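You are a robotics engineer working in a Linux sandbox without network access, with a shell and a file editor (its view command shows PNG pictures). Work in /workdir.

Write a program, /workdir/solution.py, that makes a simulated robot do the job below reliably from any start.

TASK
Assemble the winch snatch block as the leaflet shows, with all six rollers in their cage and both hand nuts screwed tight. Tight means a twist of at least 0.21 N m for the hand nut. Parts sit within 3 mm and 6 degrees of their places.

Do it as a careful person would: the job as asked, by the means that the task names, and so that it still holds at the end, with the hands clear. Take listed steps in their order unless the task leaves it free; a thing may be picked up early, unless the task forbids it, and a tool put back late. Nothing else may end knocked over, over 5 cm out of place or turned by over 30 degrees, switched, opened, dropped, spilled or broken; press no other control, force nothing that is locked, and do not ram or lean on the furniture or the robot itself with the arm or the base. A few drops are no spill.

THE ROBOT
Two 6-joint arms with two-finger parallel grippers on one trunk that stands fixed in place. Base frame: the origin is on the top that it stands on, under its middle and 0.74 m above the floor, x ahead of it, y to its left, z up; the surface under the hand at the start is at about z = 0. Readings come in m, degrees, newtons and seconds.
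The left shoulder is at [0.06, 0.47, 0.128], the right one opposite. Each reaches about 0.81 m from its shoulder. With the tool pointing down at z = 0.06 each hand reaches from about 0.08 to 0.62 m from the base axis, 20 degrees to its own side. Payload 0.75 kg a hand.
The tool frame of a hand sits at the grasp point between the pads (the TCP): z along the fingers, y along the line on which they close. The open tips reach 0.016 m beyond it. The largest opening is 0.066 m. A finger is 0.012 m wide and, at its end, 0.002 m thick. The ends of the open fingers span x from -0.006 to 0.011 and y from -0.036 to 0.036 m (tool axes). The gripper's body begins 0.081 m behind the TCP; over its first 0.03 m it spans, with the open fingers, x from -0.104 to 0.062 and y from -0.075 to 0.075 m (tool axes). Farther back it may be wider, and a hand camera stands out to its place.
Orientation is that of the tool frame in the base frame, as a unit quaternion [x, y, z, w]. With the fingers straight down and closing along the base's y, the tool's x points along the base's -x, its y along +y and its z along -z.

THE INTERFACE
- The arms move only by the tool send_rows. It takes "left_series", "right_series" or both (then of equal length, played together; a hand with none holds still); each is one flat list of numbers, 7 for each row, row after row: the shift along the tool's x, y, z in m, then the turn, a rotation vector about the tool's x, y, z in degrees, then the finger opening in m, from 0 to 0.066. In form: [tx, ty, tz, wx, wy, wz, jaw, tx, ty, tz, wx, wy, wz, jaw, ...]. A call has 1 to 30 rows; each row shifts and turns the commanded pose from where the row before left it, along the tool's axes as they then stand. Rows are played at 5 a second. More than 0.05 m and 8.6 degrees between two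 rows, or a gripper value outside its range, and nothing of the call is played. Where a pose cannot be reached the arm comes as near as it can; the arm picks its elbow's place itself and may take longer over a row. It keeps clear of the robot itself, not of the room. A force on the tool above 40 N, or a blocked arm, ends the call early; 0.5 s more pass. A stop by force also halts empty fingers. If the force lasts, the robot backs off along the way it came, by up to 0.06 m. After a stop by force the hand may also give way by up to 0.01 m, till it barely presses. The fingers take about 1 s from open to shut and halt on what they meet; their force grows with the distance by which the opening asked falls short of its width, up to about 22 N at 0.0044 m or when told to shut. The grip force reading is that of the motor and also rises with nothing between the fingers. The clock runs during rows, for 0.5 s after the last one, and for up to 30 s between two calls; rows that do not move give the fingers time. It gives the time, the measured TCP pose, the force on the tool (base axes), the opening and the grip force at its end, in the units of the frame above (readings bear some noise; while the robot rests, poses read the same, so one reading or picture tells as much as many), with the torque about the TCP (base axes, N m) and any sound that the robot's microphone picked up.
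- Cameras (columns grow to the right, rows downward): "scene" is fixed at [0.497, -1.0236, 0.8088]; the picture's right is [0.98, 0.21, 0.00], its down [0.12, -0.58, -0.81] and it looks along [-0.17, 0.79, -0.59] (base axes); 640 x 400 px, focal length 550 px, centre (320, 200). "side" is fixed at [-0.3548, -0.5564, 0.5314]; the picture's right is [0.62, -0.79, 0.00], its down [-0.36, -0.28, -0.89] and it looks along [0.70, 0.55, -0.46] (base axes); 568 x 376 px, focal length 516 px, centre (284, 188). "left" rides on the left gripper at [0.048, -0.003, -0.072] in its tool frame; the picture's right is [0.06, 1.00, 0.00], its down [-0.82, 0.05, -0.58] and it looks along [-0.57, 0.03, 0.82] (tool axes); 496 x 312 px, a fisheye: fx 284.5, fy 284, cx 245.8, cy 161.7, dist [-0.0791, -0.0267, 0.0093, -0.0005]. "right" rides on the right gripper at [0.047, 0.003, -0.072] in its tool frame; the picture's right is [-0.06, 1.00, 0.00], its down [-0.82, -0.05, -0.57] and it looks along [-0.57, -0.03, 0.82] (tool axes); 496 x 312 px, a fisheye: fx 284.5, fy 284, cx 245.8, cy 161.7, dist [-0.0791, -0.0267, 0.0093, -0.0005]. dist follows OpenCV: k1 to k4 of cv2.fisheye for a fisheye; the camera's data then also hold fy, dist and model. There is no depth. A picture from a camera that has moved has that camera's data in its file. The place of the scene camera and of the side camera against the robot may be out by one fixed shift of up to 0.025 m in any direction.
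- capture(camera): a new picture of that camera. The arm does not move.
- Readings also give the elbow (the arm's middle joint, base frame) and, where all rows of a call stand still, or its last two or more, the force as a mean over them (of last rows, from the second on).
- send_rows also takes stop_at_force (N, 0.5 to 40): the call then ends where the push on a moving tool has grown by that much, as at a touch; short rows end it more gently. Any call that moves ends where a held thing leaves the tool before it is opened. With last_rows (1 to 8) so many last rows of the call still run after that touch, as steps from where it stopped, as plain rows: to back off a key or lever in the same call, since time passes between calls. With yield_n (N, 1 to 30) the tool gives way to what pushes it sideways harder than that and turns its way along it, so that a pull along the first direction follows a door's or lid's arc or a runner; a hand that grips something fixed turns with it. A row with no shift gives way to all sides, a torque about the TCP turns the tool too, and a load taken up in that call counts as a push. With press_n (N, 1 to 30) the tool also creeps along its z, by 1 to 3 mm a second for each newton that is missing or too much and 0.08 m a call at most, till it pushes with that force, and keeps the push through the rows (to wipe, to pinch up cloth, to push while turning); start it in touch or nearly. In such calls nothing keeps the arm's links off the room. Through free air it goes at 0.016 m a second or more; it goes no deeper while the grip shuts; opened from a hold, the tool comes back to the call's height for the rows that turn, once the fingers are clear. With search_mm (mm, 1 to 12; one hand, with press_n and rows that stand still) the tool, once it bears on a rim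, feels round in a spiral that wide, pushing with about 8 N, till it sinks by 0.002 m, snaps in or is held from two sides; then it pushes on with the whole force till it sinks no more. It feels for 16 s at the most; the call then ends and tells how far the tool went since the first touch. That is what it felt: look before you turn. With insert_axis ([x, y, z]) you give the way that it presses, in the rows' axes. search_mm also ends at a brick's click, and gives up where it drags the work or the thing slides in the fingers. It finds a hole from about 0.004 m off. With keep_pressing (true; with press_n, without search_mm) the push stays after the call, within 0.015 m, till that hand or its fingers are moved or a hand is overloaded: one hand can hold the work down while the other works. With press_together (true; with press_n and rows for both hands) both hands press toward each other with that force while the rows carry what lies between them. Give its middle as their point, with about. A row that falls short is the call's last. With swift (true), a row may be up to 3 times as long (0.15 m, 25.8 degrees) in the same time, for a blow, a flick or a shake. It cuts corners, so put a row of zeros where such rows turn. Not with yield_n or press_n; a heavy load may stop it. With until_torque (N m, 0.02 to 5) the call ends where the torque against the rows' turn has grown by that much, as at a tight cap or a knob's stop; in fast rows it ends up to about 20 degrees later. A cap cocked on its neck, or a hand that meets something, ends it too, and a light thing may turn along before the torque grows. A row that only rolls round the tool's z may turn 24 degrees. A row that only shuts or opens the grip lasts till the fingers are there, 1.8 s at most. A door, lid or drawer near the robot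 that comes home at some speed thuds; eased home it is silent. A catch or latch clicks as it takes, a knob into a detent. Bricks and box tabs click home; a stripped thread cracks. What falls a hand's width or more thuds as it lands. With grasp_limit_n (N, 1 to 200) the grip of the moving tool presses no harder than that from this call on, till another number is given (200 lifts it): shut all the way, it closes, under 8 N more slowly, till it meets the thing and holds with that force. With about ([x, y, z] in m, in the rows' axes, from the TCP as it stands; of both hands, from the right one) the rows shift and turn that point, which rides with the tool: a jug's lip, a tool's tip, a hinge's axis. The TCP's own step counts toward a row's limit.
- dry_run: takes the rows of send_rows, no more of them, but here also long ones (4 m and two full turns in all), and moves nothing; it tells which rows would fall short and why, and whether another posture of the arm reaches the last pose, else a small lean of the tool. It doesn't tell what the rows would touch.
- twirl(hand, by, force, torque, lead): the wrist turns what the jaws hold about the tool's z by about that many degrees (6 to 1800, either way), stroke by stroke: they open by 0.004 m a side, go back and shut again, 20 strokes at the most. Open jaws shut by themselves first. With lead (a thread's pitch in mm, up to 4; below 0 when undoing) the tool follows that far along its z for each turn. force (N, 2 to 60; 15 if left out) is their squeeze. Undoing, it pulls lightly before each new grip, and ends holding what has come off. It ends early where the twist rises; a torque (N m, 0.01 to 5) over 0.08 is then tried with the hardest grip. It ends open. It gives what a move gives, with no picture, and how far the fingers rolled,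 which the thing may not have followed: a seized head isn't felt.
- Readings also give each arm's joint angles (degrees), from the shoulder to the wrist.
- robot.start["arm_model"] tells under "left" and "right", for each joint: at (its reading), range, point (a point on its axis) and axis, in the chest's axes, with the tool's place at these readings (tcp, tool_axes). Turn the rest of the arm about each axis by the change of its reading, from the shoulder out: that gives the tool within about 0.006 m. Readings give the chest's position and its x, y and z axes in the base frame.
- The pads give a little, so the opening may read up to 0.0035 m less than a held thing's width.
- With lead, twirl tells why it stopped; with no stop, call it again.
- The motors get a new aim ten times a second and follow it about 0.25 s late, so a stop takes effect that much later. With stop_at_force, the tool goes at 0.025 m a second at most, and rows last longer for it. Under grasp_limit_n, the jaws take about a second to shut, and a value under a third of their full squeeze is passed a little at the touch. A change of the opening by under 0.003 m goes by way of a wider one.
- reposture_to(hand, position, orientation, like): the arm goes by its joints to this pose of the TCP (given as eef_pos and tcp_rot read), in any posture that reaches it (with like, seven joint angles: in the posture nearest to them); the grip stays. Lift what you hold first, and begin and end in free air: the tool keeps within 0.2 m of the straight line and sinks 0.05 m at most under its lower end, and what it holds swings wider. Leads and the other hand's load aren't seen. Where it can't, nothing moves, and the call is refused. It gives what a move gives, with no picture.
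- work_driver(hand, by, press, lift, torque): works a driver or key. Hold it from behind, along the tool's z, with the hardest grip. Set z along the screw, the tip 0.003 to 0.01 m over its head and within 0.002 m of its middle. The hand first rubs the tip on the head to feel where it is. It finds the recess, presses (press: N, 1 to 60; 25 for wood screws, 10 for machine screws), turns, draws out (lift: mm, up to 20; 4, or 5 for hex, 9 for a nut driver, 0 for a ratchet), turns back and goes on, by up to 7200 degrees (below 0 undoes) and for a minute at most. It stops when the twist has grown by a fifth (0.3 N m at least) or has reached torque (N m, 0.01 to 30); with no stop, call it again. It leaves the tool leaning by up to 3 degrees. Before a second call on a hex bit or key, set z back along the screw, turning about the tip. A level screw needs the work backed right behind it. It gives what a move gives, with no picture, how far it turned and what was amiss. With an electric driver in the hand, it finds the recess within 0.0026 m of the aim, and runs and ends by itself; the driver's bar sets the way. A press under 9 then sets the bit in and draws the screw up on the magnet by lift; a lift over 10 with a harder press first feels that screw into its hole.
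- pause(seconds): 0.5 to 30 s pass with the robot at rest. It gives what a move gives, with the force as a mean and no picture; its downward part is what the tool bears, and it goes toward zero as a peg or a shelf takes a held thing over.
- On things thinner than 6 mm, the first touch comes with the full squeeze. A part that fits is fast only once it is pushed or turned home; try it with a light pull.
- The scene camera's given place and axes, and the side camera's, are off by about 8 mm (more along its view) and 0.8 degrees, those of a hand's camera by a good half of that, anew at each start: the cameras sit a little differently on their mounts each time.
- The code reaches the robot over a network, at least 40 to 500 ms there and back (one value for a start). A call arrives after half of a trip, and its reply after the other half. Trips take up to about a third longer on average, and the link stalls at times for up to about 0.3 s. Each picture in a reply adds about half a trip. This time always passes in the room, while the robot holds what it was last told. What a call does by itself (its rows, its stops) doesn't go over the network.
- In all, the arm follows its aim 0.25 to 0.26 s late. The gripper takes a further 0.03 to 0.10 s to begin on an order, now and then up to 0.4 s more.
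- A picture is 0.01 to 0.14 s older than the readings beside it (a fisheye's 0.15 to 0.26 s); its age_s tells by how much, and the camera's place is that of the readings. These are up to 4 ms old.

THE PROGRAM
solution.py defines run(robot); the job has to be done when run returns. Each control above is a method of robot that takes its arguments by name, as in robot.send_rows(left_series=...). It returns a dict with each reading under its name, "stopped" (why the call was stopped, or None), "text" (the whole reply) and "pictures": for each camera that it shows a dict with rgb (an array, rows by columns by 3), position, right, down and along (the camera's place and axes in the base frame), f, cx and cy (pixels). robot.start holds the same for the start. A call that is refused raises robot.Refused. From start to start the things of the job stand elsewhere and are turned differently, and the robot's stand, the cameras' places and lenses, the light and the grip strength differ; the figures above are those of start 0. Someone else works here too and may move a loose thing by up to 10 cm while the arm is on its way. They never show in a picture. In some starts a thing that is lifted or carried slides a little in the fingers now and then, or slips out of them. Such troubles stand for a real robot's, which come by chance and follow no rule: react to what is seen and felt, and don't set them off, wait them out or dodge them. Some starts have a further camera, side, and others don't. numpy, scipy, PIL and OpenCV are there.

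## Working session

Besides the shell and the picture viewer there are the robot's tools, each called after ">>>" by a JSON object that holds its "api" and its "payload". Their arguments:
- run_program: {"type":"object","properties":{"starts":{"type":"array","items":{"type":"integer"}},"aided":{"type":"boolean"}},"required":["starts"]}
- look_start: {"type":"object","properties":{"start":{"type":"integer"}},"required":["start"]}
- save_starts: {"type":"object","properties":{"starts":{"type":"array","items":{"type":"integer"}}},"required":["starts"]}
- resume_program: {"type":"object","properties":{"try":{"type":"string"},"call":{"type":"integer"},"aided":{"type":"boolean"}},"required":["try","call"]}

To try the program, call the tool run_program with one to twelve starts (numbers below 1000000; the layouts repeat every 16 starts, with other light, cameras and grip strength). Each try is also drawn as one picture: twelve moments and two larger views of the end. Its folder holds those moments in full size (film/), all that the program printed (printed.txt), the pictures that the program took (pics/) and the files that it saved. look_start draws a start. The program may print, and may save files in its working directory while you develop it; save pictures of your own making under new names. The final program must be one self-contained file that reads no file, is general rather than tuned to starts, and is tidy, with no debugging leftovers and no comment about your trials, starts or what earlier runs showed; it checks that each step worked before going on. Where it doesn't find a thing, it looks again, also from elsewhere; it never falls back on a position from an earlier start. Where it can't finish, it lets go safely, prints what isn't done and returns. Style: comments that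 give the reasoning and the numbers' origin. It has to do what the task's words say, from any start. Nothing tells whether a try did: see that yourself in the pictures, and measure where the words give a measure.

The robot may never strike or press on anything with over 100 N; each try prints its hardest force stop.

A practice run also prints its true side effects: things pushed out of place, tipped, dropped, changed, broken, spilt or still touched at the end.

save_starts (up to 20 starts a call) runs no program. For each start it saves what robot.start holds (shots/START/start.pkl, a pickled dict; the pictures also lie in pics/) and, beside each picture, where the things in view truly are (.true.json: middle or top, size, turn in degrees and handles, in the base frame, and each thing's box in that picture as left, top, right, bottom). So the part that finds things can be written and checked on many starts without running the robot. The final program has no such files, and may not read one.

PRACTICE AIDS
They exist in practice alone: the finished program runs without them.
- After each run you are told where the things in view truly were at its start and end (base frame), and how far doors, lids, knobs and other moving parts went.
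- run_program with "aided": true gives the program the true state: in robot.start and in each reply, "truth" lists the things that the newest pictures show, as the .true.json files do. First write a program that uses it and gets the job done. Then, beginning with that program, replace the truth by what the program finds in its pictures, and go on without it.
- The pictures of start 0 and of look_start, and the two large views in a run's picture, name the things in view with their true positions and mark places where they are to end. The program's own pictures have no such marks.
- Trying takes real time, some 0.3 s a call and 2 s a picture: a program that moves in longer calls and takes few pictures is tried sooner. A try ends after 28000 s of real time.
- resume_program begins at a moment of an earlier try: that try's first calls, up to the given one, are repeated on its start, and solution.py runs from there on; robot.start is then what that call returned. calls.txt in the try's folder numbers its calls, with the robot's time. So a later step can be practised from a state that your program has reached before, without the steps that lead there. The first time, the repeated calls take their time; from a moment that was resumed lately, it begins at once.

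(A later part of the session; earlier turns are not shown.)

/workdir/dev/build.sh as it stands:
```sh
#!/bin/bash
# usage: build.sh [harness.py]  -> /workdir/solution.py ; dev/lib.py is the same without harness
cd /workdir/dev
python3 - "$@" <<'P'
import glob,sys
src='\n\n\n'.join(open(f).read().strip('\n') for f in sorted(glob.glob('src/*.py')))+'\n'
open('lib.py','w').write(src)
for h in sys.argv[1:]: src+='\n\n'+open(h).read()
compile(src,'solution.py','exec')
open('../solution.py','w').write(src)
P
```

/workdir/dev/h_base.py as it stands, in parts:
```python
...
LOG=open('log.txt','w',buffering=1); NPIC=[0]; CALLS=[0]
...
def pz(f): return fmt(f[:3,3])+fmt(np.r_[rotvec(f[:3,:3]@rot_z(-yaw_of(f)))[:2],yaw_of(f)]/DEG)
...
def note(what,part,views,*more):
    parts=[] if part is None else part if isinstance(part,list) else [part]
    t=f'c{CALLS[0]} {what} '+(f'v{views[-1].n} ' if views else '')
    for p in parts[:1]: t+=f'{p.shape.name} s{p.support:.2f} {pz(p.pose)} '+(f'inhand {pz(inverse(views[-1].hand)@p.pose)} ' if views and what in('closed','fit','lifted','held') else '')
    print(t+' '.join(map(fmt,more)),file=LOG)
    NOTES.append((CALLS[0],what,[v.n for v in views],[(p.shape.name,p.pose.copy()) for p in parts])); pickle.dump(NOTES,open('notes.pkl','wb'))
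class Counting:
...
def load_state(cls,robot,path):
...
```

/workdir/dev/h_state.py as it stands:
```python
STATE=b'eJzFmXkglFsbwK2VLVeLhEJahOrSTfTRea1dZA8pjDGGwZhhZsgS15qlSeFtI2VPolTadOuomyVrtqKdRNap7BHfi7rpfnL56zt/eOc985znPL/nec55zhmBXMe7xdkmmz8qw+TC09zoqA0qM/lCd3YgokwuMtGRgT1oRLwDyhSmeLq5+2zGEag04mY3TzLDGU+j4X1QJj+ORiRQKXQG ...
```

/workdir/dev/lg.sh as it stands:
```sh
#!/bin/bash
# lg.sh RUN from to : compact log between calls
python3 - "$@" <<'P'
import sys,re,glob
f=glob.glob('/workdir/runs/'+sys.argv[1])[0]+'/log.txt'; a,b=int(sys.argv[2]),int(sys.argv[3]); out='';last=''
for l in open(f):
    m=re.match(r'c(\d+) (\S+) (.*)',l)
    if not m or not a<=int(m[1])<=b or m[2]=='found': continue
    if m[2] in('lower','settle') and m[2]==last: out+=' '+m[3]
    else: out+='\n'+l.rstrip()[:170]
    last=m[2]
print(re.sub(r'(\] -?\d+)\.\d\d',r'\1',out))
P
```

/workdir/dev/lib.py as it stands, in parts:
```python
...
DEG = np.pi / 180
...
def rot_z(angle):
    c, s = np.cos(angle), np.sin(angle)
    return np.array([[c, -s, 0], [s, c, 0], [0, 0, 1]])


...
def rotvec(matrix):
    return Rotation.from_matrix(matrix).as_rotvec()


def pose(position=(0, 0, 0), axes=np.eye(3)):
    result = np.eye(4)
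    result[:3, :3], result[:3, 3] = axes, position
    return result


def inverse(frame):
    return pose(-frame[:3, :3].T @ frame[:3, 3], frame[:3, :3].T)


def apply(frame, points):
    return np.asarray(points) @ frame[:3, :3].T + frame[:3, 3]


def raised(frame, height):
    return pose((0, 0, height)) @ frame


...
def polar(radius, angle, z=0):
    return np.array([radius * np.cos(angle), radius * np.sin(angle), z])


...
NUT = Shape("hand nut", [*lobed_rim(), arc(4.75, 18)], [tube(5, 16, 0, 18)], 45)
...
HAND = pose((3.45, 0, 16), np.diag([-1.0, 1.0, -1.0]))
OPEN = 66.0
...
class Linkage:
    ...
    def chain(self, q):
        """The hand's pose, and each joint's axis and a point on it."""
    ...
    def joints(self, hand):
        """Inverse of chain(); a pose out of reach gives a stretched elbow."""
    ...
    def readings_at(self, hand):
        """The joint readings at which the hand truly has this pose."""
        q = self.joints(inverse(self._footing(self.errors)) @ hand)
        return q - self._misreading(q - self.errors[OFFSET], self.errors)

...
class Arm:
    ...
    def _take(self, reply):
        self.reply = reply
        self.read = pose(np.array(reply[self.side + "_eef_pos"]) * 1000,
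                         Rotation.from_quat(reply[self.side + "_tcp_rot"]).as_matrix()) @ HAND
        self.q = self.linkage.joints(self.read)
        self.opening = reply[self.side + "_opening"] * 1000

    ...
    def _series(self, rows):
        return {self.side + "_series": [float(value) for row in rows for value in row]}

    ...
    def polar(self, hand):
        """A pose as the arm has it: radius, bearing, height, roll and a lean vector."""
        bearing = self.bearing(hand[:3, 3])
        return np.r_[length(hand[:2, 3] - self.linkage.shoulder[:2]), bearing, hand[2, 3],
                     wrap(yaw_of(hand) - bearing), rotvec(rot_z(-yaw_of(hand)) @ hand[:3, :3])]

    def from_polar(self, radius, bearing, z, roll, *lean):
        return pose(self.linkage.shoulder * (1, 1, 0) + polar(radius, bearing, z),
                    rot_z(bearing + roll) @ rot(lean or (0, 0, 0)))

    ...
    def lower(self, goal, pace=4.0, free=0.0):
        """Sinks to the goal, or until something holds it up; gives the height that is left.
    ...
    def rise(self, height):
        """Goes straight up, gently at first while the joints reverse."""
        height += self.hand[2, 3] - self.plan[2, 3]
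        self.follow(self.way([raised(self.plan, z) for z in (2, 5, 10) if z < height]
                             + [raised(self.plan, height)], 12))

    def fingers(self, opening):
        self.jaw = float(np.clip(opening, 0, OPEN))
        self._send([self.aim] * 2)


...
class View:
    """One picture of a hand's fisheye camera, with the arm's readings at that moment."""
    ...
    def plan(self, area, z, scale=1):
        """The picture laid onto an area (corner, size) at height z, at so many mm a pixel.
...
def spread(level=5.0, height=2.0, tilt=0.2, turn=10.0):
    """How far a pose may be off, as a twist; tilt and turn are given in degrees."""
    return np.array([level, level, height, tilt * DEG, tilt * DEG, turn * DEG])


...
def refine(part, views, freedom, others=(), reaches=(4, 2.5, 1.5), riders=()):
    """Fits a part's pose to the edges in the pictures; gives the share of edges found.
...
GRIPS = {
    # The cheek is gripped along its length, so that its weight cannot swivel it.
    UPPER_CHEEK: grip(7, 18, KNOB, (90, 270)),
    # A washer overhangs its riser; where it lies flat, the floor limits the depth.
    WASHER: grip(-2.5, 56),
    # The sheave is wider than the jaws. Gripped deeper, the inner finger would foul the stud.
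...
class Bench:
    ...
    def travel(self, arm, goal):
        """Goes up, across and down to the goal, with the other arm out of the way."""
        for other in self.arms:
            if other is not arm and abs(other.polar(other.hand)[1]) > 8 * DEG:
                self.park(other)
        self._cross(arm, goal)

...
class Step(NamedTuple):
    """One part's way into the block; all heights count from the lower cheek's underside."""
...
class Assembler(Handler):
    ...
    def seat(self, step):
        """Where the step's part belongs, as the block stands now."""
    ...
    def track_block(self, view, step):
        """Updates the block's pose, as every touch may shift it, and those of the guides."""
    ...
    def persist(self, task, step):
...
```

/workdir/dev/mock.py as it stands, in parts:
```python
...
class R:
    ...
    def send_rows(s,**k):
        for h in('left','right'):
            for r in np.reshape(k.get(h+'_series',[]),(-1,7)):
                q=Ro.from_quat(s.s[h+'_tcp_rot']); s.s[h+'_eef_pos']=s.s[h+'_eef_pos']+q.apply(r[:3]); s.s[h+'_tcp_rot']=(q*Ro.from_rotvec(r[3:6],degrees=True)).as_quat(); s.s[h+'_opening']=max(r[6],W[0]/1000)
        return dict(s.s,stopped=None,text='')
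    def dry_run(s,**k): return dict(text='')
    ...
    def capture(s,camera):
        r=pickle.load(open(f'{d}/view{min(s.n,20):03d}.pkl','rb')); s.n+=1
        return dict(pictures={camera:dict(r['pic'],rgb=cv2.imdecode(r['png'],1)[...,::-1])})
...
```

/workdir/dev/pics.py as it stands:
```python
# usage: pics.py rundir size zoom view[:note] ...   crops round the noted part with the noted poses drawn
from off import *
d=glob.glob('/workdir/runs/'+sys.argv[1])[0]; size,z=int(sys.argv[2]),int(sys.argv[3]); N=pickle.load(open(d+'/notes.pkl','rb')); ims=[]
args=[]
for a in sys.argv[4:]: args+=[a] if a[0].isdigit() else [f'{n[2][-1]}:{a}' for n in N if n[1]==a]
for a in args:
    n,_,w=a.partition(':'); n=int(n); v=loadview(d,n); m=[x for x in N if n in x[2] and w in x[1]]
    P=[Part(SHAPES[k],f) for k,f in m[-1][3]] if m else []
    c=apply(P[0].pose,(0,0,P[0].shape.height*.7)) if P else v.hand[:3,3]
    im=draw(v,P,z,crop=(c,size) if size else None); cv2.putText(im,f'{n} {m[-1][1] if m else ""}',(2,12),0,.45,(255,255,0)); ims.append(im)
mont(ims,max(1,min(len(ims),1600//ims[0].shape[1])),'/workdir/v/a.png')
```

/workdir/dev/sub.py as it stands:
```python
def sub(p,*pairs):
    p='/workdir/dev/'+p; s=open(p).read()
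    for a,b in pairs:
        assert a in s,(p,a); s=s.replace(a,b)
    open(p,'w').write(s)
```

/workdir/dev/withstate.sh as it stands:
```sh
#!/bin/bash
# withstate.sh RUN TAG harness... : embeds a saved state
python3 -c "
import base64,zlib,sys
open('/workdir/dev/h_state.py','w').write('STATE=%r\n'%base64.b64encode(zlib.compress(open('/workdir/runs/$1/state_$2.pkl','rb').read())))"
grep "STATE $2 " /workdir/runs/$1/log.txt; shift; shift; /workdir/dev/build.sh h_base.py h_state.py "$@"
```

```bash
cd /workdir; dev/lg.sh 016_start12 725 750 | cut -c1-260; grep -h SEATED runs/016_start*/log.txt | awk '{$1="";$2="";$3="";print}' | sed -E 's/ \[[^]]*\]\[[^]]*\] \[/ [/' | sort | cut -c1-70 | paste - - 
```

```text
c725 sighted v107 eye s0.73 [564.2 -219.5 0.3][0.2 0.4 -83.0]
c727 lower [-0.1 0.0 -13.7] 2 [-0.5 0.4 -11.0] 5 [0.1 0.2 -6.7] 5 [0.1 0.3 -3.0] 4 [-0.4 0.1 -0.6] 4
c732 closed [-31.1 -0.0 -3.9][0.1 -0.2 0.0] 17
c735 lower [1.3 -3.1 0.2] -2
c736 held v108 eye s0.69 [378.5 -0.8 71.4][-0.4 0.6 -99.4] inhand [-31.9 0.5 -4.7][0.1 0.8 -0.1] 17 0.83 [-0.5 0.5 -1.6 0.3 1.0 -0.2]
c736 block v108 lower cheek s0.37 [397.1 91.7 -0.1][0.0 0.0 -99.4]
c736 guide bush 0.87 [95.3 -0.1 7.6][0.1 -0.1 -0.0]
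c737 lower [-0.7 -2.7 -25.7] -6 [-1.5 0.3 -19.1] 1 [-0.7 0.9 -10.4] 1 [1.1 0.2 -1.4] 0 [0.6 -0.9 1.8] -5
c742 held v109 eye s0.82 [380.3 -2.5 45.7][-0.6 0.6 -98.9] inhand [-31.7 0.4 -5.1][0.1 0.9 -0.0] 17 0.86 [0.4 -0.0 -0.8 0.2 -0.0 0.0]
c742 block v109 lower cheek s0.40 [396.7 91.2 -0.1][0.0 0.0 -99.2]
c742 guide bush 0.91 [95.4 -0.1 7.6][0.1 -0.1 0.0]
c743 lower [-1.4 -0.2 -13.0] 3 [0.2 0.8 -8.5] 0 [0.9 0.7 -4.9] 1 [0.2 -0.6 -2.5] 1 [0.1 -0.6 -2.1] 2 [0.5 -0.4 1.0] 2 [0.1 -0.0 -11.1] 1 [-0.6 0.3 -6.9] 2
   bush s0.66 [94.8 0.4 7.6][-0.1 0.1 -0.0]	   bush s0.66 [95.3 -0.1 7.6][0.1 -0.1 -0.0]
   bush s0.74 [94.9 0.3 8.4][-0.2 0.0 -0.0]	   cage s0.32 [0.1 -0.1 12.3][0.4 0.3 -0.0]
   cage s0.72 [-0.2 -0.3 12.3][-0.1 -0.5 -0.2]	   cage s0.72 [0.2 -0.2 12.2][-0.4 -0.2 -0.3]
   cage s0.73 [0.7 -0.2 12.2][-0.2 0.3 0.9]	   cage s0.77 [-0.4 0.2 12.2][-0.3 0.2 0.9]
   cage s0.79 [0.1 -0.3 12.1][-0.6 0.5 0.1]	   eye s0.28 [94.4 -0.4 8.4][0.1 -0.1 1.2]
   eye s0.70 [96.1 0.0 9.2][-0.1 -1.8 0.1]	   eye s0.71 [94.6 0.7 8.1][-0.2 1.2 -0.5]
   inner race s0.56 [-0.3 0.3 12.6][0.0 -0.2 -0.0]	   inner race s0.58 [-0.1 -0.8 12.6][0.4 -0.2 0.0]
   inner race s0.62 [0.4 -0.5 12.3][0.2 0.4 -0.0]	   inner race s0.67 [-0.6 -0.3 12.2][0.0 -0.4 0.0]
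   inner race s0.69 [-0.1 -0.6 11.6][0.2 -0.2 -0.0]	   inner race s0.72 [-0.2 0.3 12.0][-0.1 -0.1 0.0]
   roller s0.29 [-10.4 -20.7 13.8][0.4 0.0 1.3]	   roller s0.30 [-21.7 -1.7 14.2][0.3 0.1 0.9]
   roller s0.38 [22.5 0.6 14.0][-0.4 0.0 -0.2]	   roller s0.39 [-11.1 19.2 13.9][0.1 0.1 0.9]
   roller s0.41 [11.9 -19.1 14.0][-0.1 0.2 0.9]	   roller s0.43 [22.4 0.2 14.1][-0.3 0.0 -0.6]
   roller s0.46 [10.6 19.3 13.9][0.1 -0.1 0.7]	   roller s0.47 [-10.1 -20.1 14.1][-0.1 -0.0 1.3]
   roller s0.47 [-10.7 19.5 14.2][-0.1 0.0 0.6]	   roller s0.47 [-10.8 20.1 14.1][-0.0 0.0 -1.7]
   roller s0.47 [11.9 19.1 14.0][0.1 -0.0 -2.0]	   roller s0.49 [-10.0 -19.6 13.9][0.1 0.2 0.8]
   roller s0.49 [11.2 19.3 14.1][0.1 0.1 1.0]	   roller s0.49 [22.5 -1.1 14.0][0.0 0.0 -3.2]
   roller s0.51 [-12.0 18.6 14.2][0.2 -0.1 0.9]	   roller s0.52 [-22.4 0.6 13.9][0.1 0.1 -2.0]
   roller s0.52 [12.2 -20.0 13.8][0.1 0.1 0.9]	   roller s0.52 [22.3 1.3 14.1][-0.1 0.1 1.3]
   roller s0.53 [-11.3 18.5 14.0][0.1 0.1 1.4]	   roller s0.53 [10.8 19.1 13.9][0.1 0.0 2.2]
   roller s0.54 [-11.7 -19.7 13.9][0.0 -0.1 0.4]	   roller s0.55 [-11.9 -18.6 14.0][-0.0 0.2 -1.3]
   roller s0.57 [-22.2 -1.0 14.1][-0.1 -0.0 0.9]	   roller s0.57 [11.2 19.3 14.2][0.0 -0.0 0.9]
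   roller s0.58 [-22.7 0.5 14.0][-0.3 0.1 0.9]	   roller s0.59 [-11.4 18.9 14.1][0.1 -0.0 0.9]
   roller s0.67 [9.8 19.0 14.3][0.0 -0.3 1.5]	   roller s0.69 [10.6 -19.1 14.1][-0.1 -0.0 0.3]
   roller s0.69 [23.8 0.8 14.3][-0.3 0.1 0.9]	   roller s0.72 [-22.1 0.5 14.0][-0.2 0.0 0.8]
   roller s0.74 [12.0 -18.6 14.1][-0.0 0.1 0.8]	   roller s0.75 [21.7 0.5 14.2][-0.3 -0.2 -0.1]
   sheave s0.66 [-0.4 -0.2 12.0][-0.2 0.0 0.0]	   sheave s0.67 [0.1 0.2 11.6][-0.3 0.4 -0.0]
   sheave s0.68 [0.3 0.2 12.7][0.9 -0.6 -0.1]	   sheave s0.69 [-0.6 0.0 12.3][0.6 0.3 -0.0]
   sheave s0.71 [1.2 -0.6 12.3][-0.5 0.0 -0.0]	   sheave s0.72 [-0.0 0.1 11.9][-0.4 -0.2 0.0]
   upper cheek s0.77 [-0.1 0.0 38.2][-0.4 -0.4 0.0]	   upper cheek s0.85 [0.0 -0.3 38.5][0.3 -0.1 0.1]
   upper cheek s0.85 [0.2 -0.0 37.9][-0.0 0.1 0.2]	   washer s0.49 [0.9 -0.6 9.2][0.1 -0.4 0.0]
   washer s0.54 [0.2 0.2 8.6][0.1 0.1 0.0]	   washer s0.59 [0.8 0.2 8.5][0.1 -0.4 -0.0]
   washer s0.73 [0.4 0.2 33.5][-0.4 0.2 -0.1]	   washer s0.76 [-0.1 0.3 34.3][-0.1 -0.4 0.0]
   washer s0.79 [-0.3 -0.5 8.4][0.1 -0.1 -0.0]	   washer s0.82 [0.0 -0.0 34.3][0.0 0.0 0.0]
   washer s0.86 [0.2 -0.2 8.1][0.1 0.3 -0.0]	   washer s0.89 [-0.3 -0.1 8.3][0.1 -0.0 -0.0]
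```

```bash
cd /workdir; ./py dev/pics.py 016_start3 0 2 99:block 100:block 101:block 106:SEATED >/dev/null; python3 -c "
import cv2
a=cv2.imread('/workdir/v/a.png'); h=a.shape[0]//4
import numpy as np
P=[a[i*h:(i+1)*h,100:900] for i in range(4)]
cv2.imwrite('/workdir/v/a.png',np.vstack([np.hstack(P[:2]),np.hstack(P[2:])]))"
```

```text
(no output)
```

View /workdir/v/a.png

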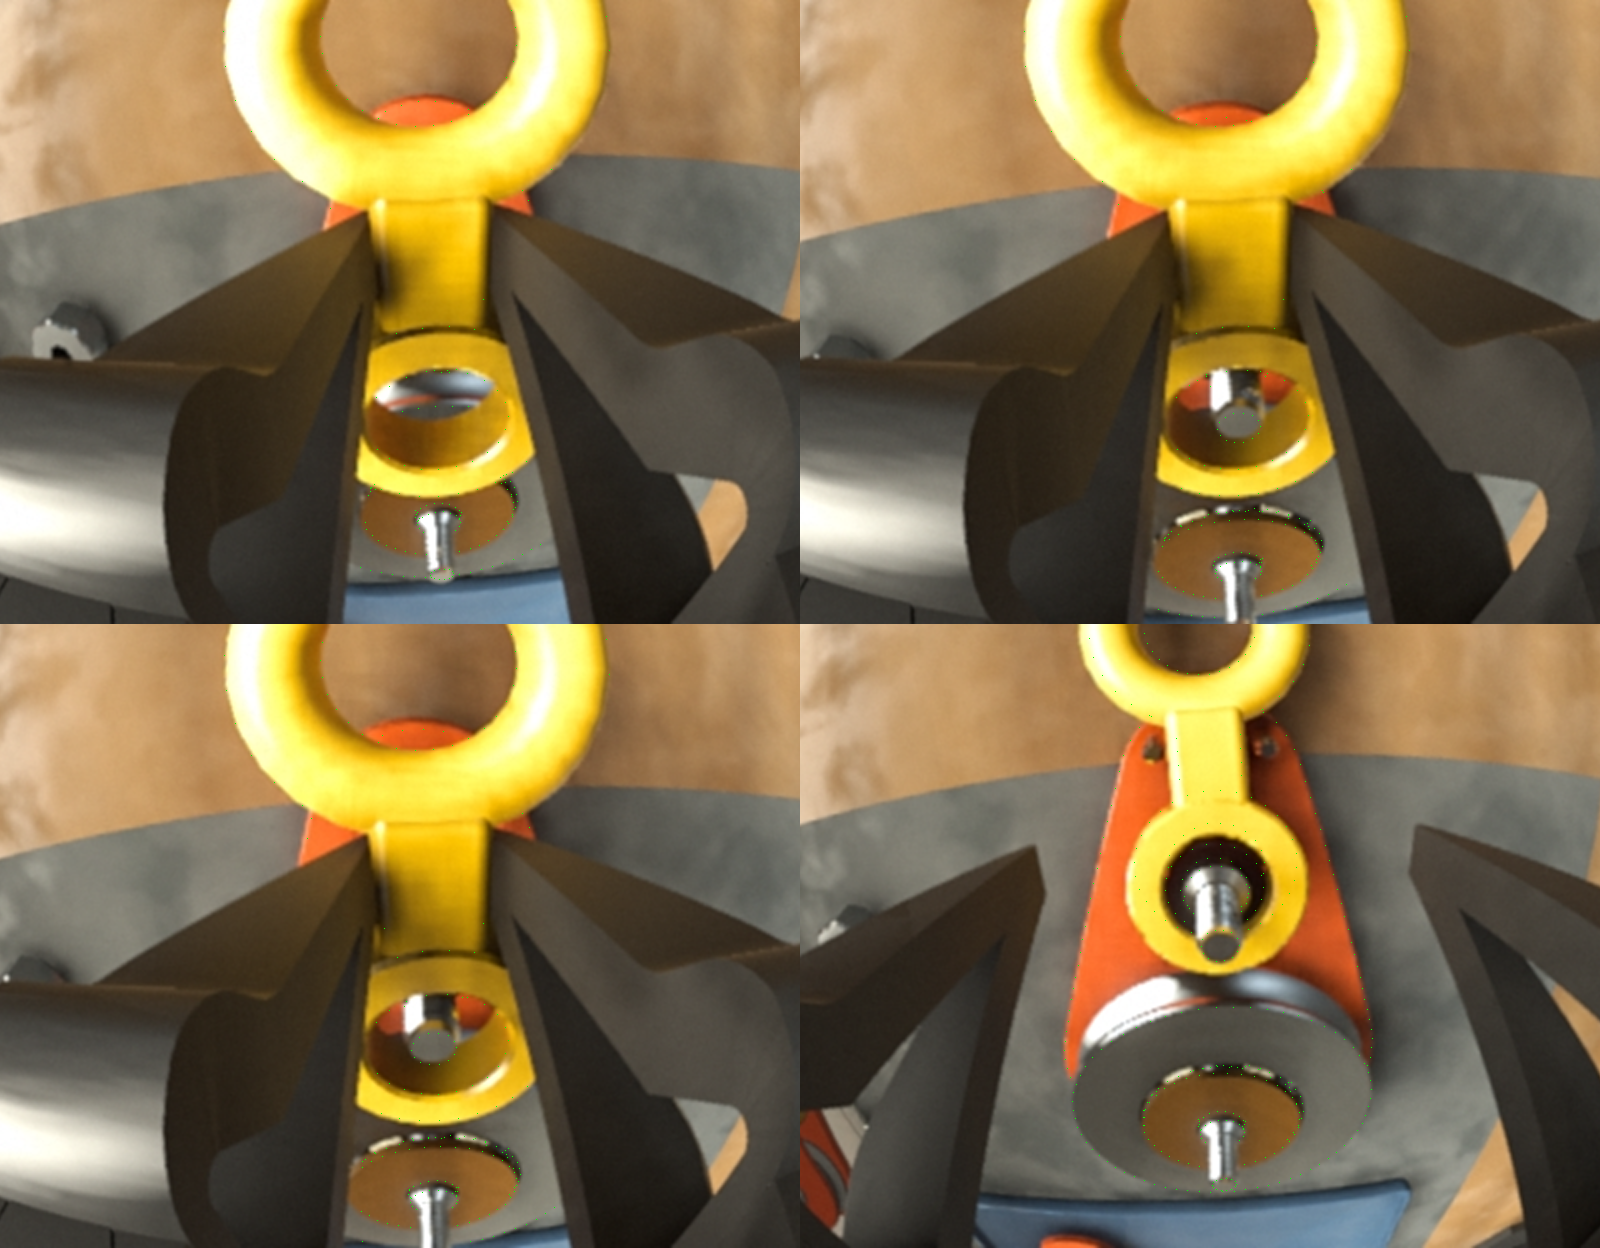

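```bash
cd /workdir/dev; cat > h_nut.py <<'E'
def main(robot):
    R=Counting(robot); d=STATE
    import io,base64,zlib
    open('st.pkl','wb').write(zlib.decompress(base64.b64decode(d)))
    b=load_state(Assembler,R,'st.pkl')
    def dry(arm,hands,tag):
        aims=[arm.linkage.chain(arm.linkage.readings_at(h))[0] for h in hands]; T=[a@inverse(HAND) for a in [arm.aim]+aims]
        rows=[[*(inverse(o)@n)[:3,3]/1000,*rotvec((inverse(o)@n)[:3,:3])/DEG,0.05] for o,n in zip(T,T[1:])]
        try: r=R.dry_run(**arm._series(rows)); print('DRY',tag,{k:v for k,v in r.items() if k!='pictures'},file=LOG)
        except Exception as e: print('DRY',tag,'refused',e,file=LOG)
    a=b.arms[1]
    dry(a,[a.from_polar(350,.3,60,0)],'good')
    dry(a,[a.from_polar(150,.6,100,3),a.from_polar(130,.6,10,3)],'foot')
    dry(a,[a.from_polar(450,1,110,0),pose((110,0,60),rot_z(3))],'pole')
    dry(a,[pose((110,0,60),rot_z(3)),a.from_polar(350,.3,60,0)],'via pole')
    dry(a,[pose((330,30,80),rot_z(1))],'other')
    def tr(arm,tag):
        r=R.capture(camera=arm.side)
        print('   TRUTH',tag,[(t['name'][:5],t['centre'],t['yaw']) for t in r.get('truth',[]) if t['name'] in('hand nut','lower cheek') and t['centre'][2]>.02],file=LOG)
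        return View(arm,r['pictures'][arm.side])
    def roll(arm,angle,pace=23.5,**k):
        n=1+int(abs(angle)/pace)
        r=R.send_rows(**arm._series([[0,0,0,0,0,angle/n,arm.jaw/1000]]*n),**k); arm._take(r)
        turn=inverse(HAND)@pose(axes=rot_z(angle*DEG))@HAND
        arm.aim=arm.aim@turn; arm.plan=arm.plan@turn
        if r['stopped']: arm.aim,arm.plan=arm.read,arm.hand
        return r
    for stud in (MAIN_STUD,STUD_2):
        step=Step(NUT,(*stud,52),63); b.persist(b.install,step); nut=b.block[-1]; arm=b.arms[0]; total=0
        def st(tag):
            axis=apply(inverse(b.seat(step))@arm.hand,(HAND[0,3],0,0))+(0,0,52)
            note(tag,None,[],axis,'q5',arm.q[5]/DEG,'lag',(arm.linkage.joints(arm.aim)[5]-arm.q[5])/DEG,'F',np.array(arm.reply[arm.side+'_wrist_force']).round(),'T',arm.reply[arm.side+'_torque'][2],'open',arm.opening)
        grip_at=lambda:min((raised(nut.pose@h,2) for h in GRIPS[NUT][1]),key=lambda h:abs(arm.polar(h)[3]-140*DEG))
        b.travel(arm,raised(grip_at(),25))
        for k in range(11):
            v=tr(arm,k); b.track_block(v,step); refine(nut,[v],spread(.1,1,.05,10),b.block); note('nut',None,[],nut.support,pz(inverse(b.block[0].pose)@nut.pose),total)
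            arm.jaw=44; arm.lower(grip_at(),pace=5); arm.fingers(0); st('closed'); q0=arm.q[5]
            if stud is STUD_2 and total>1800:
                if total<2100: roll(arm,2100-total)
                for j in range(60):
                    r=roll(arm,4)
                    if arm.reply['left_torque'][2]>.13: st('slow')
                    if arm.reply['left_torque'][2]>.4 or arm.q[5]>165*DEG: break
                stop=arm.reply['left_torque'][2]>.4
            else:
                r=roll(arm,270,until_torque=0.35); st('stroke'); stop=r['stopped']
                if stop:
                    for j in range(12): roll(arm,2); st('more')
            turned=arm.q[5]-q0; total+=turned/DEG; nut.pose=nut.pose@pose((0,0,-turned/2/np.pi*1.5),rot_z(-turned))
            arm.fingers(44); st('opened'); arm.rise(18)
            if stop: break
            roll(arm,-turned/DEG)
        note('total',None,[],total); arm.jaw=OPEN; arm.rise(40); tr(arm,'end')
E
cd ..; dev/withstate.sh 016_start3 s14 h_nut.py
```

```text
c759 STATE s14 cpu 84
```

>>> {"api": "resume_program", "payload": {"try": "016_start3", "call": 759, "aided": true}}

```text
start 3: the program ran to its end; ended at 1700 s after 371 calls; force stops 0; side effects: none; picture: runs/019_start3/film.png
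truly, at the start (base frame, m): lower cheek middle [0.335, 0.09, 0.031], turned -91.0 degrees; thrust washer middle [0.333, -0.133, 0.014], turned -90.0 degrees; thrust washer middle [0.333, -0.211, 0.014], turned -90.0 degrees; inner race middle [0.478, -0.018, 0.011], turned -174.0 degrees; rope sheave middle [0.297, 0.342, 0.015], turned -89.0 degrees; roller cage middle [0.213, 0.106, 0.01], turned -101.0 degrees; steel roller middle [0.445, 0.106, 0.01], turned 69.0 degrees; steel roller middle [0.462, -0.311, 0.014], turned -32.0 degrees; steel roller middle [0.224, -0.013, 0.01], turned 63.0 degrees; steel roller middle [0.33, -0.286, 0.014], turned 121.0 degrees; steel roller middle [0.324, -0.315, 0.014], turned -41.0 degrees; steel roller middle [0.192, -0.092, 0.01], turned -38.0 degrees; spacer bush middle [0.467, -0.1, 0.019], turned -101.0 degrees; anchor eye middle [0.457, -0.191, 0.012], turned -136.0 degrees; upper cheek middle [0.429, 0.366, 0.024], turned -89.0 degrees; hand nut middle [0.471, 0.061, 0.009], turned 110.0 degrees
truly, at the end (base frame, m): lower cheek middle [0.349, 0.083, 0.031], turned -98.0 degrees; rope sheave middle [0.354, 0.122, 0.023], turned -113.0 degrees; spacer bush middle [0.341, 0.028, 0.023], turned -105.0 degrees; anchor eye middle [0.333, -0.007, 0.015], turned -103.0 degrees; upper cheek middle [0.35, 0.092, 0.05], turned -98.0 degrees; hand nut middle [0.198, 0.093, 0.009], turned -164.0 degrees; hand nut middle [0.355, 0.121, 0.052], turned 39.0 degrees; roller tray middle [0.375, -0.205, 0.006], turned -90.0 degrees; sheave tray middle [0.367, 0.363, 0.006], turned -89.0 degrees; snatch block leaflet middle [0.632, 0.114, 0.133], turned -90.0 degrees
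HARNESS CAUGHT LookupError: the hand nut would not go in
```

```bash
cd /workdir; grep DRY runs/019_start3/log.txt | cut -c1-600; grep -vE "DRY| lower | block |found|sighted|guide" runs/019_start3/log.txt | cut -c1-200 | head -100
```

```text
DRY good {'stopped': None, 'text': 'every row is in reach', 'every row is in reach': '', 'truth': [{'name': 'lower cheek', 'centre': [0.335, 0.09, 0.031], 'size': [0.2, 0.122, 0.063], 'yaw': -91.0, 'tilt': 0, 'foot_top_z': [0.0, 0.063]}, {'name': 'rope sheave', 'centre': [0.336, 0.129, 0.023], 'size': [0.11, 0.11, 0.021], 'yaw': -105.0, 'tilt': 0, 'foot_top_z': [0.012, 0.033]}, {'name': 'spacer bush', 'centre': [0.334, 0.035, 0.023], 'size': [0.025, 0.025, 0.03], 'yaw': -97.0, 'tilt': 0, 'foot_top_z': [0.008, 0.038]}, {'name': 'anchor eye', 'centre': [0.331, 0.0, 0.015], 'size': [0.116, 0.056,
DRY foot {'stopped': None, 'text': 'right hand would fall short: row 1, 2 (row 1: joint 6 at its end (1 is at the shoulder); short by 0.018 m and 12.0 degrees; no clear posture reaches the last pose from here; it does with the tool turned by [-7.0, 13.0, -1.0] degrees about the base axes)', 'right hand would fall short': 'row 1, 2 (row 1: joint 6 at its end (1 is at the shoulder); short by 0.018 m and 12.0 degrees; no clear posture reaches the last pose from here; it does with the tool turned by [-7.0, 13.0, -1.0] degrees about the base axes)', 'truth': [{'name': 'lower cheek', 'centre': [0.33
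DRY pole {'stopped': None, 'text': 'every row is in reach', 'every row is in reach': '', 'truth': [{'name': 'lower cheek', 'centre': [0.335, 0.09, 0.031], 'size': [0.2, 0.122, 0.063], 'yaw': -91.0, 'tilt': 0, 'foot_top_z': [0.0, 0.063]}, {'name': 'rope sheave', 'centre': [0.336, 0.129, 0.023], 'size': [0.11, 0.11, 0.021], 'yaw': -105.0, 'tilt': 0, 'foot_top_z': [0.012, 0.033]}, {'name': 'spacer bush', 'centre': [0.334, 0.035, 0.023], 'size': [0.025, 0.025, 0.03], 'yaw': -97.0, 'tilt': 0, 'foot_top_z': [0.008, 0.038]}, {'name': 'anchor eye', 'centre': [0.331, 0.0, 0.015], 'size': [0.116, 0.056,
DRY via pole {'stopped': None, 'text': 'every row is in reach', 'every row is in reach': '', 'truth': [{'name': 'lower cheek', 'centre': [0.335, 0.09, 0.031], 'size': [0.2, 0.122, 0.063], 'yaw': -91.0, 'tilt': 0, 'foot_top_z': [0.0, 0.063]}, {'name': 'rope sheave', 'centre': [0.336, 0.129, 0.023], 'size': [0.11, 0.11, 0.021], 'yaw': -105.0, 'tilt': 0, 'foot_top_z': [0.012, 0.033]}, {'name': 'spacer bush', 'centre': [0.334, 0.035, 0.023], 'size': [0.025, 0.025, 0.03], 'yaw': -97.0, 'tilt': 0, 'foot_top_z': [0.008, 0.038]}, {'name': 'anchor eye', 'centre': [0.331, 0.0, 0.015], 'size': [0.116, 0.
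DRY other {'stopped': None, 'text': 'right hand would fall short: row 1 (row 1: the arm would meet the other arm; short by 0.047 m and 5.0 degrees; no clear posture reaches the last pose from here; it does with the tool turned by [29.0, 6.0, 2.0] degrees about the base axes)', 'right hand would fall short': 'row 1 (row 1: the arm would meet the other arm; short by 0.047 m and 5.0 degrees; no clear posture reaches the last pose from here; it does with the tool turned by [29.0, 6.0, 2.0] degrees about the base axes)', 'truth': [{'name': 'lower cheek', 'centre': [0.335, 0.09, 0.031], 'size': [0.2
c764 pick hand nut s0.62 [105.2 -286.6 -0.6][-0.0 0.0 16.8] right 1.88 185.36 0.00
c780 closed [3.6 0.1 -3.4][0.9 -0.5 -67.3] 31.20
c792 setdown hand nut s0.60 [131.6 64.5 0.2][-0.3 -0.9 -42.4] 0.16
c792 pick hand nut s0.60 [131.6 64.5 0.0][0.0 0.0 -42.4] left 3.52 408.57 0.00
c807 closed [4.2 -0.1 -3.2][-1.5 -0.6 22.8] 31.50
c813 held v116 hand nut s0.56 [334.7 125.9 72.5][0.9 -0.8 -88.2] inhand [4.0 -0.6 -3.0][-1.5 -0.6 -20.4] 31.50 0.68 [-1.9 -0.2 2.0 0.1 0.7 1.7]
c814 held v117 hand nut s0.56 [334.7 126.1 72.6][0.9 -0.8 -88.0] inhand [3.9 -0.6 -2.9][-1.5 -0.7 -20.2] 31.50 0.67 [-1.8 0.2 1.9 0.2 0.8 -0.0]
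c824 SHORT hand nut 0 51.70
c828 SEATED v118 hand nut s0.64 [335.1 126.1 51.5][-0.0 0.0 -90.1] [-0.0 0.3 51.8][-0.0 -0.0 -0.2]
   TRUTH 0 [('lower', [0.335, 0.09, 0.031], -91.0), ('hand ', [0.336, 0.129, 0.061], 66.0)]
c830 nut 0.69 [-0.0 0.4 51.7][-0.0 -0.0 -1.1] 0
c837 closed [0.1 0.7 56.0] q5 -119.67 lag 0.89 F [3.0 -4.0 9.0] T -0.01 open 31.20
c838 stroke [-0.0 1.3 55.4] q5 149.39 lag 1.83 F [2.0 -1.0 4.0] T 0.01 open 31.50
c839 opened [-0.1 1.3 55.4] q5 149.80 lag 1.42 F [1.0 0.0 -1.0] T 0.03 open 44.50
   TRUTH 1 [('lower', [0.335, 0.09, 0.031], -91.0), ('hand ', [0.336, 0.129, 0.06], 157.0)]
c842 nut 0.68 [-0.0 0.4 50.7][-0.0 -0.0 90.0] 269.06
c847 closed [-0.4 0.7 55.3] q5 -121.59 lag 1.01 F [1.0 1.0 5.0] T -0.04 open 31.20
c848 stroke [-0.5 0.9 54.7] q5 147.86 lag 1.56 F [2.0 -1.0 2.0] T -0.02 open 31.50
c849 opened [-0.6 0.5 54.3] q5 148.67 lag 0.75 F [2.0 -3.0 4.0] T -0.03 open 44.50
   TRUTH 2 [('lower', [0.335, 0.09, 0.031], -91.0), ('hand ', [0.336, 0.129, 0.059], -112.0)]
c852 nut 0.66 [0.0 0.4 49.7][-0.0 -0.0 -179.1] 538.51
c857 closed [-0.7 0.6 55.8] q5 -122.02 lag 0.99 F [0.0 -1.0 7.0] T 0.04 open 31.20
c858 stroke [-0.6 0.7 54.9] q5 147.09 lag 1.88 F [-0.0 -1.0 3.0] T 0.07 open 31.50
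c859 opened [-1.0 1.0 54.7] q5 147.80 lag 1.17 F [1.0 -2.0 2.0] T 0.03 open 44.50
   TRUTH 3 [('lower', [0.335, 0.09, 0.031], -91.0), ('hand ', [0.336, 0.129, 0.058], -21.0)]
c862 nut 0.66 [0.0 0.4 48.6][-0.0 -0.0 -87.9] 807.61
c867 closed [0.2 0.8 54.8] q5 -123.48 lag 0.96 F [-1.0 1.0 7.0] T 0.01 open 31.20
c868 stroke [-0.3 1.6 53.5] q5 145.55 lag 1.92 F [1.0 1.0 3.0] T 0.02 open 31.50
c869 opened [-0.4 1.6 53.6] q5 145.92 lag 1.55 F [1.0 -1.0 -1.0] T 0.01 open 44.50
   TRUTH 4 [('lower', [0.335, 0.09, 0.031], -91.0), ('hand ', [0.336, 0.129, 0.056], 70.0)]
c872 nut 0.63 [0.0 0.4 47.5][-0.0 -0.0 2.3] 1076.65
c877 closed [0.0 0.5 53.0] q5 -124.24 lag 1.24 F [2.0 -0.0 6.0] T 0.00 open 31.20
c878 stroke [-0.3 1.5 51.7] q5 145.43 lag 1.58 F [2.0 -1.0 2.0] T 0.01 open 31.50
c879 opened [-0.6 0.1 51.6] q5 145.86 lag 1.15 F [-3.0 4.0 1.0] T 0.03 open 44.50
   TRUTH 5 [('lower', [0.335, 0.09, 0.031], -91.0), ('hand ', [0.336, 0.129, 0.055], 161.0)]
c882 nut 0.70 [0.1 0.4 46.4][-0.0 -0.0 93.2] 1346.31
c887 closed [-0.7 1.0 49.6] q5 -124.74 lag 0.95 F [-1.0 1.0 4.0] T 0.00 open 31.20
c888 stroke [-0.5 0.5 49.2] q5 144.60 lag 1.61 F [-2.0 3.0 2.0] T 0.06 open 31.50
c889 opened [-0.8 1.0 49.1] q5 144.98 lag 1.23 F [-1.0 3.0 1.0] T 0.06 open 44.50
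   TRUTH 6 [('lower', [0.335, 0.09, 0.031], -91.0), ('hand ', [0.336, 0.129, 0.054], -107.0)]
c892 nut 0.75 [0.1 0.4 45.3][-0.0 -0.0 -174.9] 1615.66
c897 closed [0.2 0.4 49.6] q5 -126.80 lag 1.20 F [1.0 -0.0 5.0] T 0.02 open 31.20
c898 stroke [-0.3 1.6 48.8] q5 142.71 lag 1.69 F [-2.0 5.0 -0.0] T -0.01 open 31.50
c899 opened [-0.3 1.6 48.8] q5 143.27 lag 1.13 F [0.0 -1.0 -1.0] T 0.03 open 44.50
   TRUTH 7 [('lower', [0.335, 0.09, 0.031], -91.0), ('hand ', [0.336, 0.129, 0.053], -17.0)]
c902 nut 0.75 [0.1 0.4 44.2][-0.0 -0.0 -84.5] 1885.17
c907 closed [0.3 0.7 49.7] q5 -126.85 lag 1.22 F [3.0 -4.0 10.0] T 0.04 open 31.20
c908 stroke [-0.4 1.6 47.9] q5 142.68 lag 1.68 F [0.0 -1.0 4.0] T 0.09 open 31.50
c909 opened [-0.7 2.0 47.8] q5 143.12 lag 1.25 F [-1.0 2.0 1.0] T 0.05 open 44.50
   TRUTH 8 [('lower', [0.335, 0.09, 0.031], -91.0), ('hand ', [0.336, 0.129, 0.052], 74.0)]
c912 nut 0.75 [0.2 0.4 43.2][-0.0 0.0 6.5] 2154.70
c917 closed [0.4 0.2 48.8] q5 -127.67 lag 1.06 F [2.0 -2.0 6.0] T -0.06 open 31.20
c918 !! send_rows stopped in row 7 (left hand): the held thing left the tool; the commanded pose is now the measured one | clock: 1358.9 / left joints allow a turn about the tool's z of: [190.0, -150.
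c918 stroke [-6.3 -0.4 46.3] q5 -17.45 lag 0.00 F [2.0 -4.0 1.0] T 0.01 open 0.00
c919 more [-6.6 -0.6 46.3] q5 -16.38 lag 0.93 F [0.0 -0.0 -1.0] T 0.05 open 0.00
c920 more [-6.6 -0.6 46.3] q5 -14.67 lag 1.22 F [1.0 0.0 -1.0] T 0.03 open 0.00
c921 more [-6.7 -0.7 46.3] q5 -12.95 lag 1.50 F [0.0 1.0 -0.0] T 0.02 open 0.00
c922 more [-6.6 -0.7 46.3] q5 -10.67 lag 1.22 F [-0.0 1.0 -0.0] T 0.03 open 0.00
c923 more [-6.8 -0.7 46.3] q5 -8.84 lag 1.38 F [-1.0 0.0 0.0] T 0.04 open 0.00
c924 more [-7.1 -0.6 46.5] q5 -6.80 lag 1.35 F [-3.0 4.0 -1.0] T 0.02 open 0.00
c925 more [-7.3 -0.7 46.5] q5 -4.67 lag 1.22 F [-3.0 5.0 0.0] T 0.07 open 0.00
c926 more [-7.5 -0.7 46.6] q5 -2.79 lag 1.34 F [-4.0 6.0 -2.0] T 0.05 open 0.00
c927 more [-7.6 -0.8 46.7] q5 -0.85 lag 1.39 F [-4.0 7.0 -2.0] T 0.05 open 0.00
c928 more [-7.9 -0.7 46.8] q5 1.39 lag 1.16 F [-2.0 6.0 -0.0] T 0.07 open 0.00
c929 more [-8.1 -0.6 46.8] q5 3.07 lag 1.48 F [2.0 -3.0 8.0] T 0.14 open 0.00
c930 more [-8.3 -0.6 46.6] q5 5.64 lag 0.90 F [-2.0 3.0 4.0] T 0.02 open 0.00
c931 opened [-6.6 -2.6 46.8] q5 5.45 lag 1.10 F [-2.0 4.0 0.0] T 0.07 open 44.50
c932 total 2288.01
   TRUTH end [('lower', [0.349, 0.083, 0.031], -98.0), ('hand ', [0.355, 0.121, 0.052], 39.0)]
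c934 pick hand nut s0.54 [470.7 59.9 -0.1][-0.0 -0.0 44.0] left 7.81 581.86 0.00
c950 closed [3.1 -0.1 -1.3][-0.2 0.0 -158.3] 31.20
c952 !! send_rows stopped in row 1 (left hand): the held thing left the tool; the commanded pose is now the measured one | clock: 1398.1 / left joints allow a turn about the tool's z of: [60.0, -280.0
c952 SETBACK the left arm stopped: stopped in row 1 (left hand): the held thing left the tool; the commanded pose is now the measured one
c964 pick hand nut s0.58 [471.1 59.5 -0.8][-0.0 -0.0 42.5] left 7.85 582.47 0.00
c981 closed [3.5 -0.0 0.2][-0.5 -0.3 -157.5] 31.20
c988 held v138 hand nut s0.51 [335.5 30.7 71.2][0.1 -0.6 -92.3] inhand [3.7 0.2 -0.1][-0.6 -0.1 -25.0] 31.20 0.67 [-0.1 0.4 -0.5 0.5 1.9 -3.9]
c1001 setdown hand nut s0.51 [183.1 86.9 0.2][-0.2 -1.2 -93.6] 0.24
c1011 pick hand nut s0.52 [181.9 87.6 -0.7][-0.0 -0.0 40.6] left 3.87 397.98 0.00
c1026 closed [3.4 -0.1 -3.4][-0.8 0.3 112.6] 31.20
c1032 held v146 hand nut s0.52 [337.9 29.5 72.6][-0.0 -0.7 -91.8] inhand [2.4 0.2 -3.6][-0.9 0.4 -25.6] 31.20 0.72 [-1.7 0.3 -0.2 0.3 2.2 -4.7]
c1044 setdown hand nut s0.52 [155.6 94.7 -0.5][-0.2 -1.2 -110.8] -0.48
c1055 pick hand nut s0.58 [154.8 96.2 0.1][-0.0 -0.0 22.9] left 3.88 382.38 0.00
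c1070 closed [4.2 -0.1 -3.2][-1.3 -0.2 112.7] 31.20
c1072 !! send_rows stopped in row 10 (left hand): the held thing left the tool; the commanded pose is now the measured one | clock: 1600.7 / left joints allow a turn about the tool's z of: [160.0, -18
c1072 SETBACK the left arm stopped: stopped in row 10 (left hand): the held thing left the tool; the commanded pose is now the measured one
c1083 pick hand nut s0.57 [170.9 97.8 -0.7][-0.0 -0.0 26.4] left 3.88 385.11 0.00
c1098 closed [4.1 -0.0 -1.9][-0.4 1.1 112.5] 31.20
c1104 held v161 hand nut s0.66 [337.9 27.1 72.9][-1.2 -0.4 -89.2] inhand [4.5 0.3 -1.8][-0.4 1.1 -22.7] 31.20 0.68 [-0.7 0.4 1.0 0.2 1.3 -0.0]
c1120 setdown hand nut s0.66 [199.0 87.2 -1.4][-1.1 -0.7 -96.5] -1.39
Traceback (most recent call last):
  File "solution.py", line 1570, in run
    try: main(robot)
         ~~~~^^^^^^^
  File "solution.py", line 1610, in main
    step=Step(NUT,(*stud,52),63); b.persist(b.install,step); nut=b.block[-1]; arm=b.arms[0]; total=0
                                  ~~~~~~~~~^^^^^^^^^^^^^^^^
  File "solution.py", line 1520, in persist
    raise LookupError(f"the {step.shape.name} would not go in")
LookupError: the hand nut would not go in
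```

```bash
cd /workdir
cat > /tmp/a.py <<'E'
from sub import sub
s=open('/workdir/dev/h_nut.py').read()
i,j=s.index('    a=b.arms[1]'),s.index('    def tr(arm')
s=s[:i]+s[j:]
i,j=s.index('            if stud is STUD_2 and'),s.index('            turned=arm.q[5]')
s=s[:i]+'''            left=((inverse(b.block[0].pose)@nut.pose)[2,3]-43.5)*240; stop=False
            if left>5: roll(arm,min(left,270))
            if left<150:
              if stud is MAIN_STUD:
                for j in range(90):
                    r=roll(arm,1 if arm.reply['left_torque'][2]>.13 else 3)
                    if arm.reply['left_torque'][2]>.1: st('slow')
                    stop=arm.reply['left_torque'][2]>.5 or r['stopped']
                    if stop or arm.q[5]>165*DEG: break
              else:
                for j in range(5):
                    r=roll(arm,44,1.5,until_torque=0.3); st('slow'); stop=r['stopped']
                    if stop or arm.q[5]>120*DEG: break
                if stop: arm.fingers(0); st('rest')
              tr(arm,'held')
'''+s[j:]
open('/workdir/dev/h_nut.py','w').write(s)
E
./py /tmp/a.py;  dev/withstate.sh 016_start3 s14 h_nut.py
```

```text
c759 STATE s14 cpu 84
```

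>>> {"api": "resume_program", "payload": {"try": "016_start3", "call": 759, "aided": true}}

```text
start 3: the program ran to its end; ended at 1696 s after 440 calls; force stops 0; side effects: none; picture: runs/020_start3/film.png
truly, at the start (base frame, m): lower cheek middle [0.335, 0.09, 0.031], turned -91.0 degrees; thrust washer middle [0.333, -0.133, 0.014], turned -90.0 degrees; thrust washer middle [0.333, -0.211, 0.014], turned -90.0 degrees; inner race middle [0.478, -0.018, 0.011], turned -174.0 degrees; rope sheave middle [0.297, 0.342, 0.015], turned -89.0 degrees; roller cage middle [0.213, 0.106, 0.01], turned -101.0 degrees; steel roller middle [0.445, 0.106, 0.01], turned 69.0 degrees; steel roller middle [0.462, -0.311, 0.014], turned -32.0 degrees; steel roller middle [0.224, -0.013, 0.01], turned 63.0 degrees; steel roller middle [0.33, -0.286, 0.014], turned 121.0 degrees; steel roller middle [0.324, -0.315, 0.014], turned -41.0 degrees; steel roller middle [0.192, -0.092, 0.01], turned -38.0 degrees; spacer bush middle [0.467, -0.1, 0.019], turned -101.0 degrees; anchor eye middle [0.457, -0.191, 0.012], turned -136.0 degrees; upper cheek middle [0.429, 0.366, 0.024], turned -89.0 degrees; hand nut middle [0.471, 0.061, 0.009], turned 110.0 degrees
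truly, at the end (base frame, m): lower cheek middle [0.335, 0.09, 0.031], turned -92.0 degrees; rope sheave middle [0.336, 0.129, 0.023], turned -106.0 degrees; spacer bush middle [0.333, 0.035, 0.023], turned -98.0 degrees; anchor eye middle [0.33, -0.001, 0.015], turned -96.0 degrees; upper cheek middle [0.335, 0.099, 0.05], turned -92.0 degrees; hand nut middle [0.334, 0.034, 0.052], turned -173.0 degrees; hand nut middle [0.336, 0.129, 0.052], turned 39.0 degrees; roller tray middle [0.375, -0.205, 0.006], turned -90.0 degrees; snatch block leaflet middle [0.632, 0.114, 0.133], turned -90.0 degrees; sheave tray middle [0.367, 0.363, 0.006], turned -89.0 degrees
```

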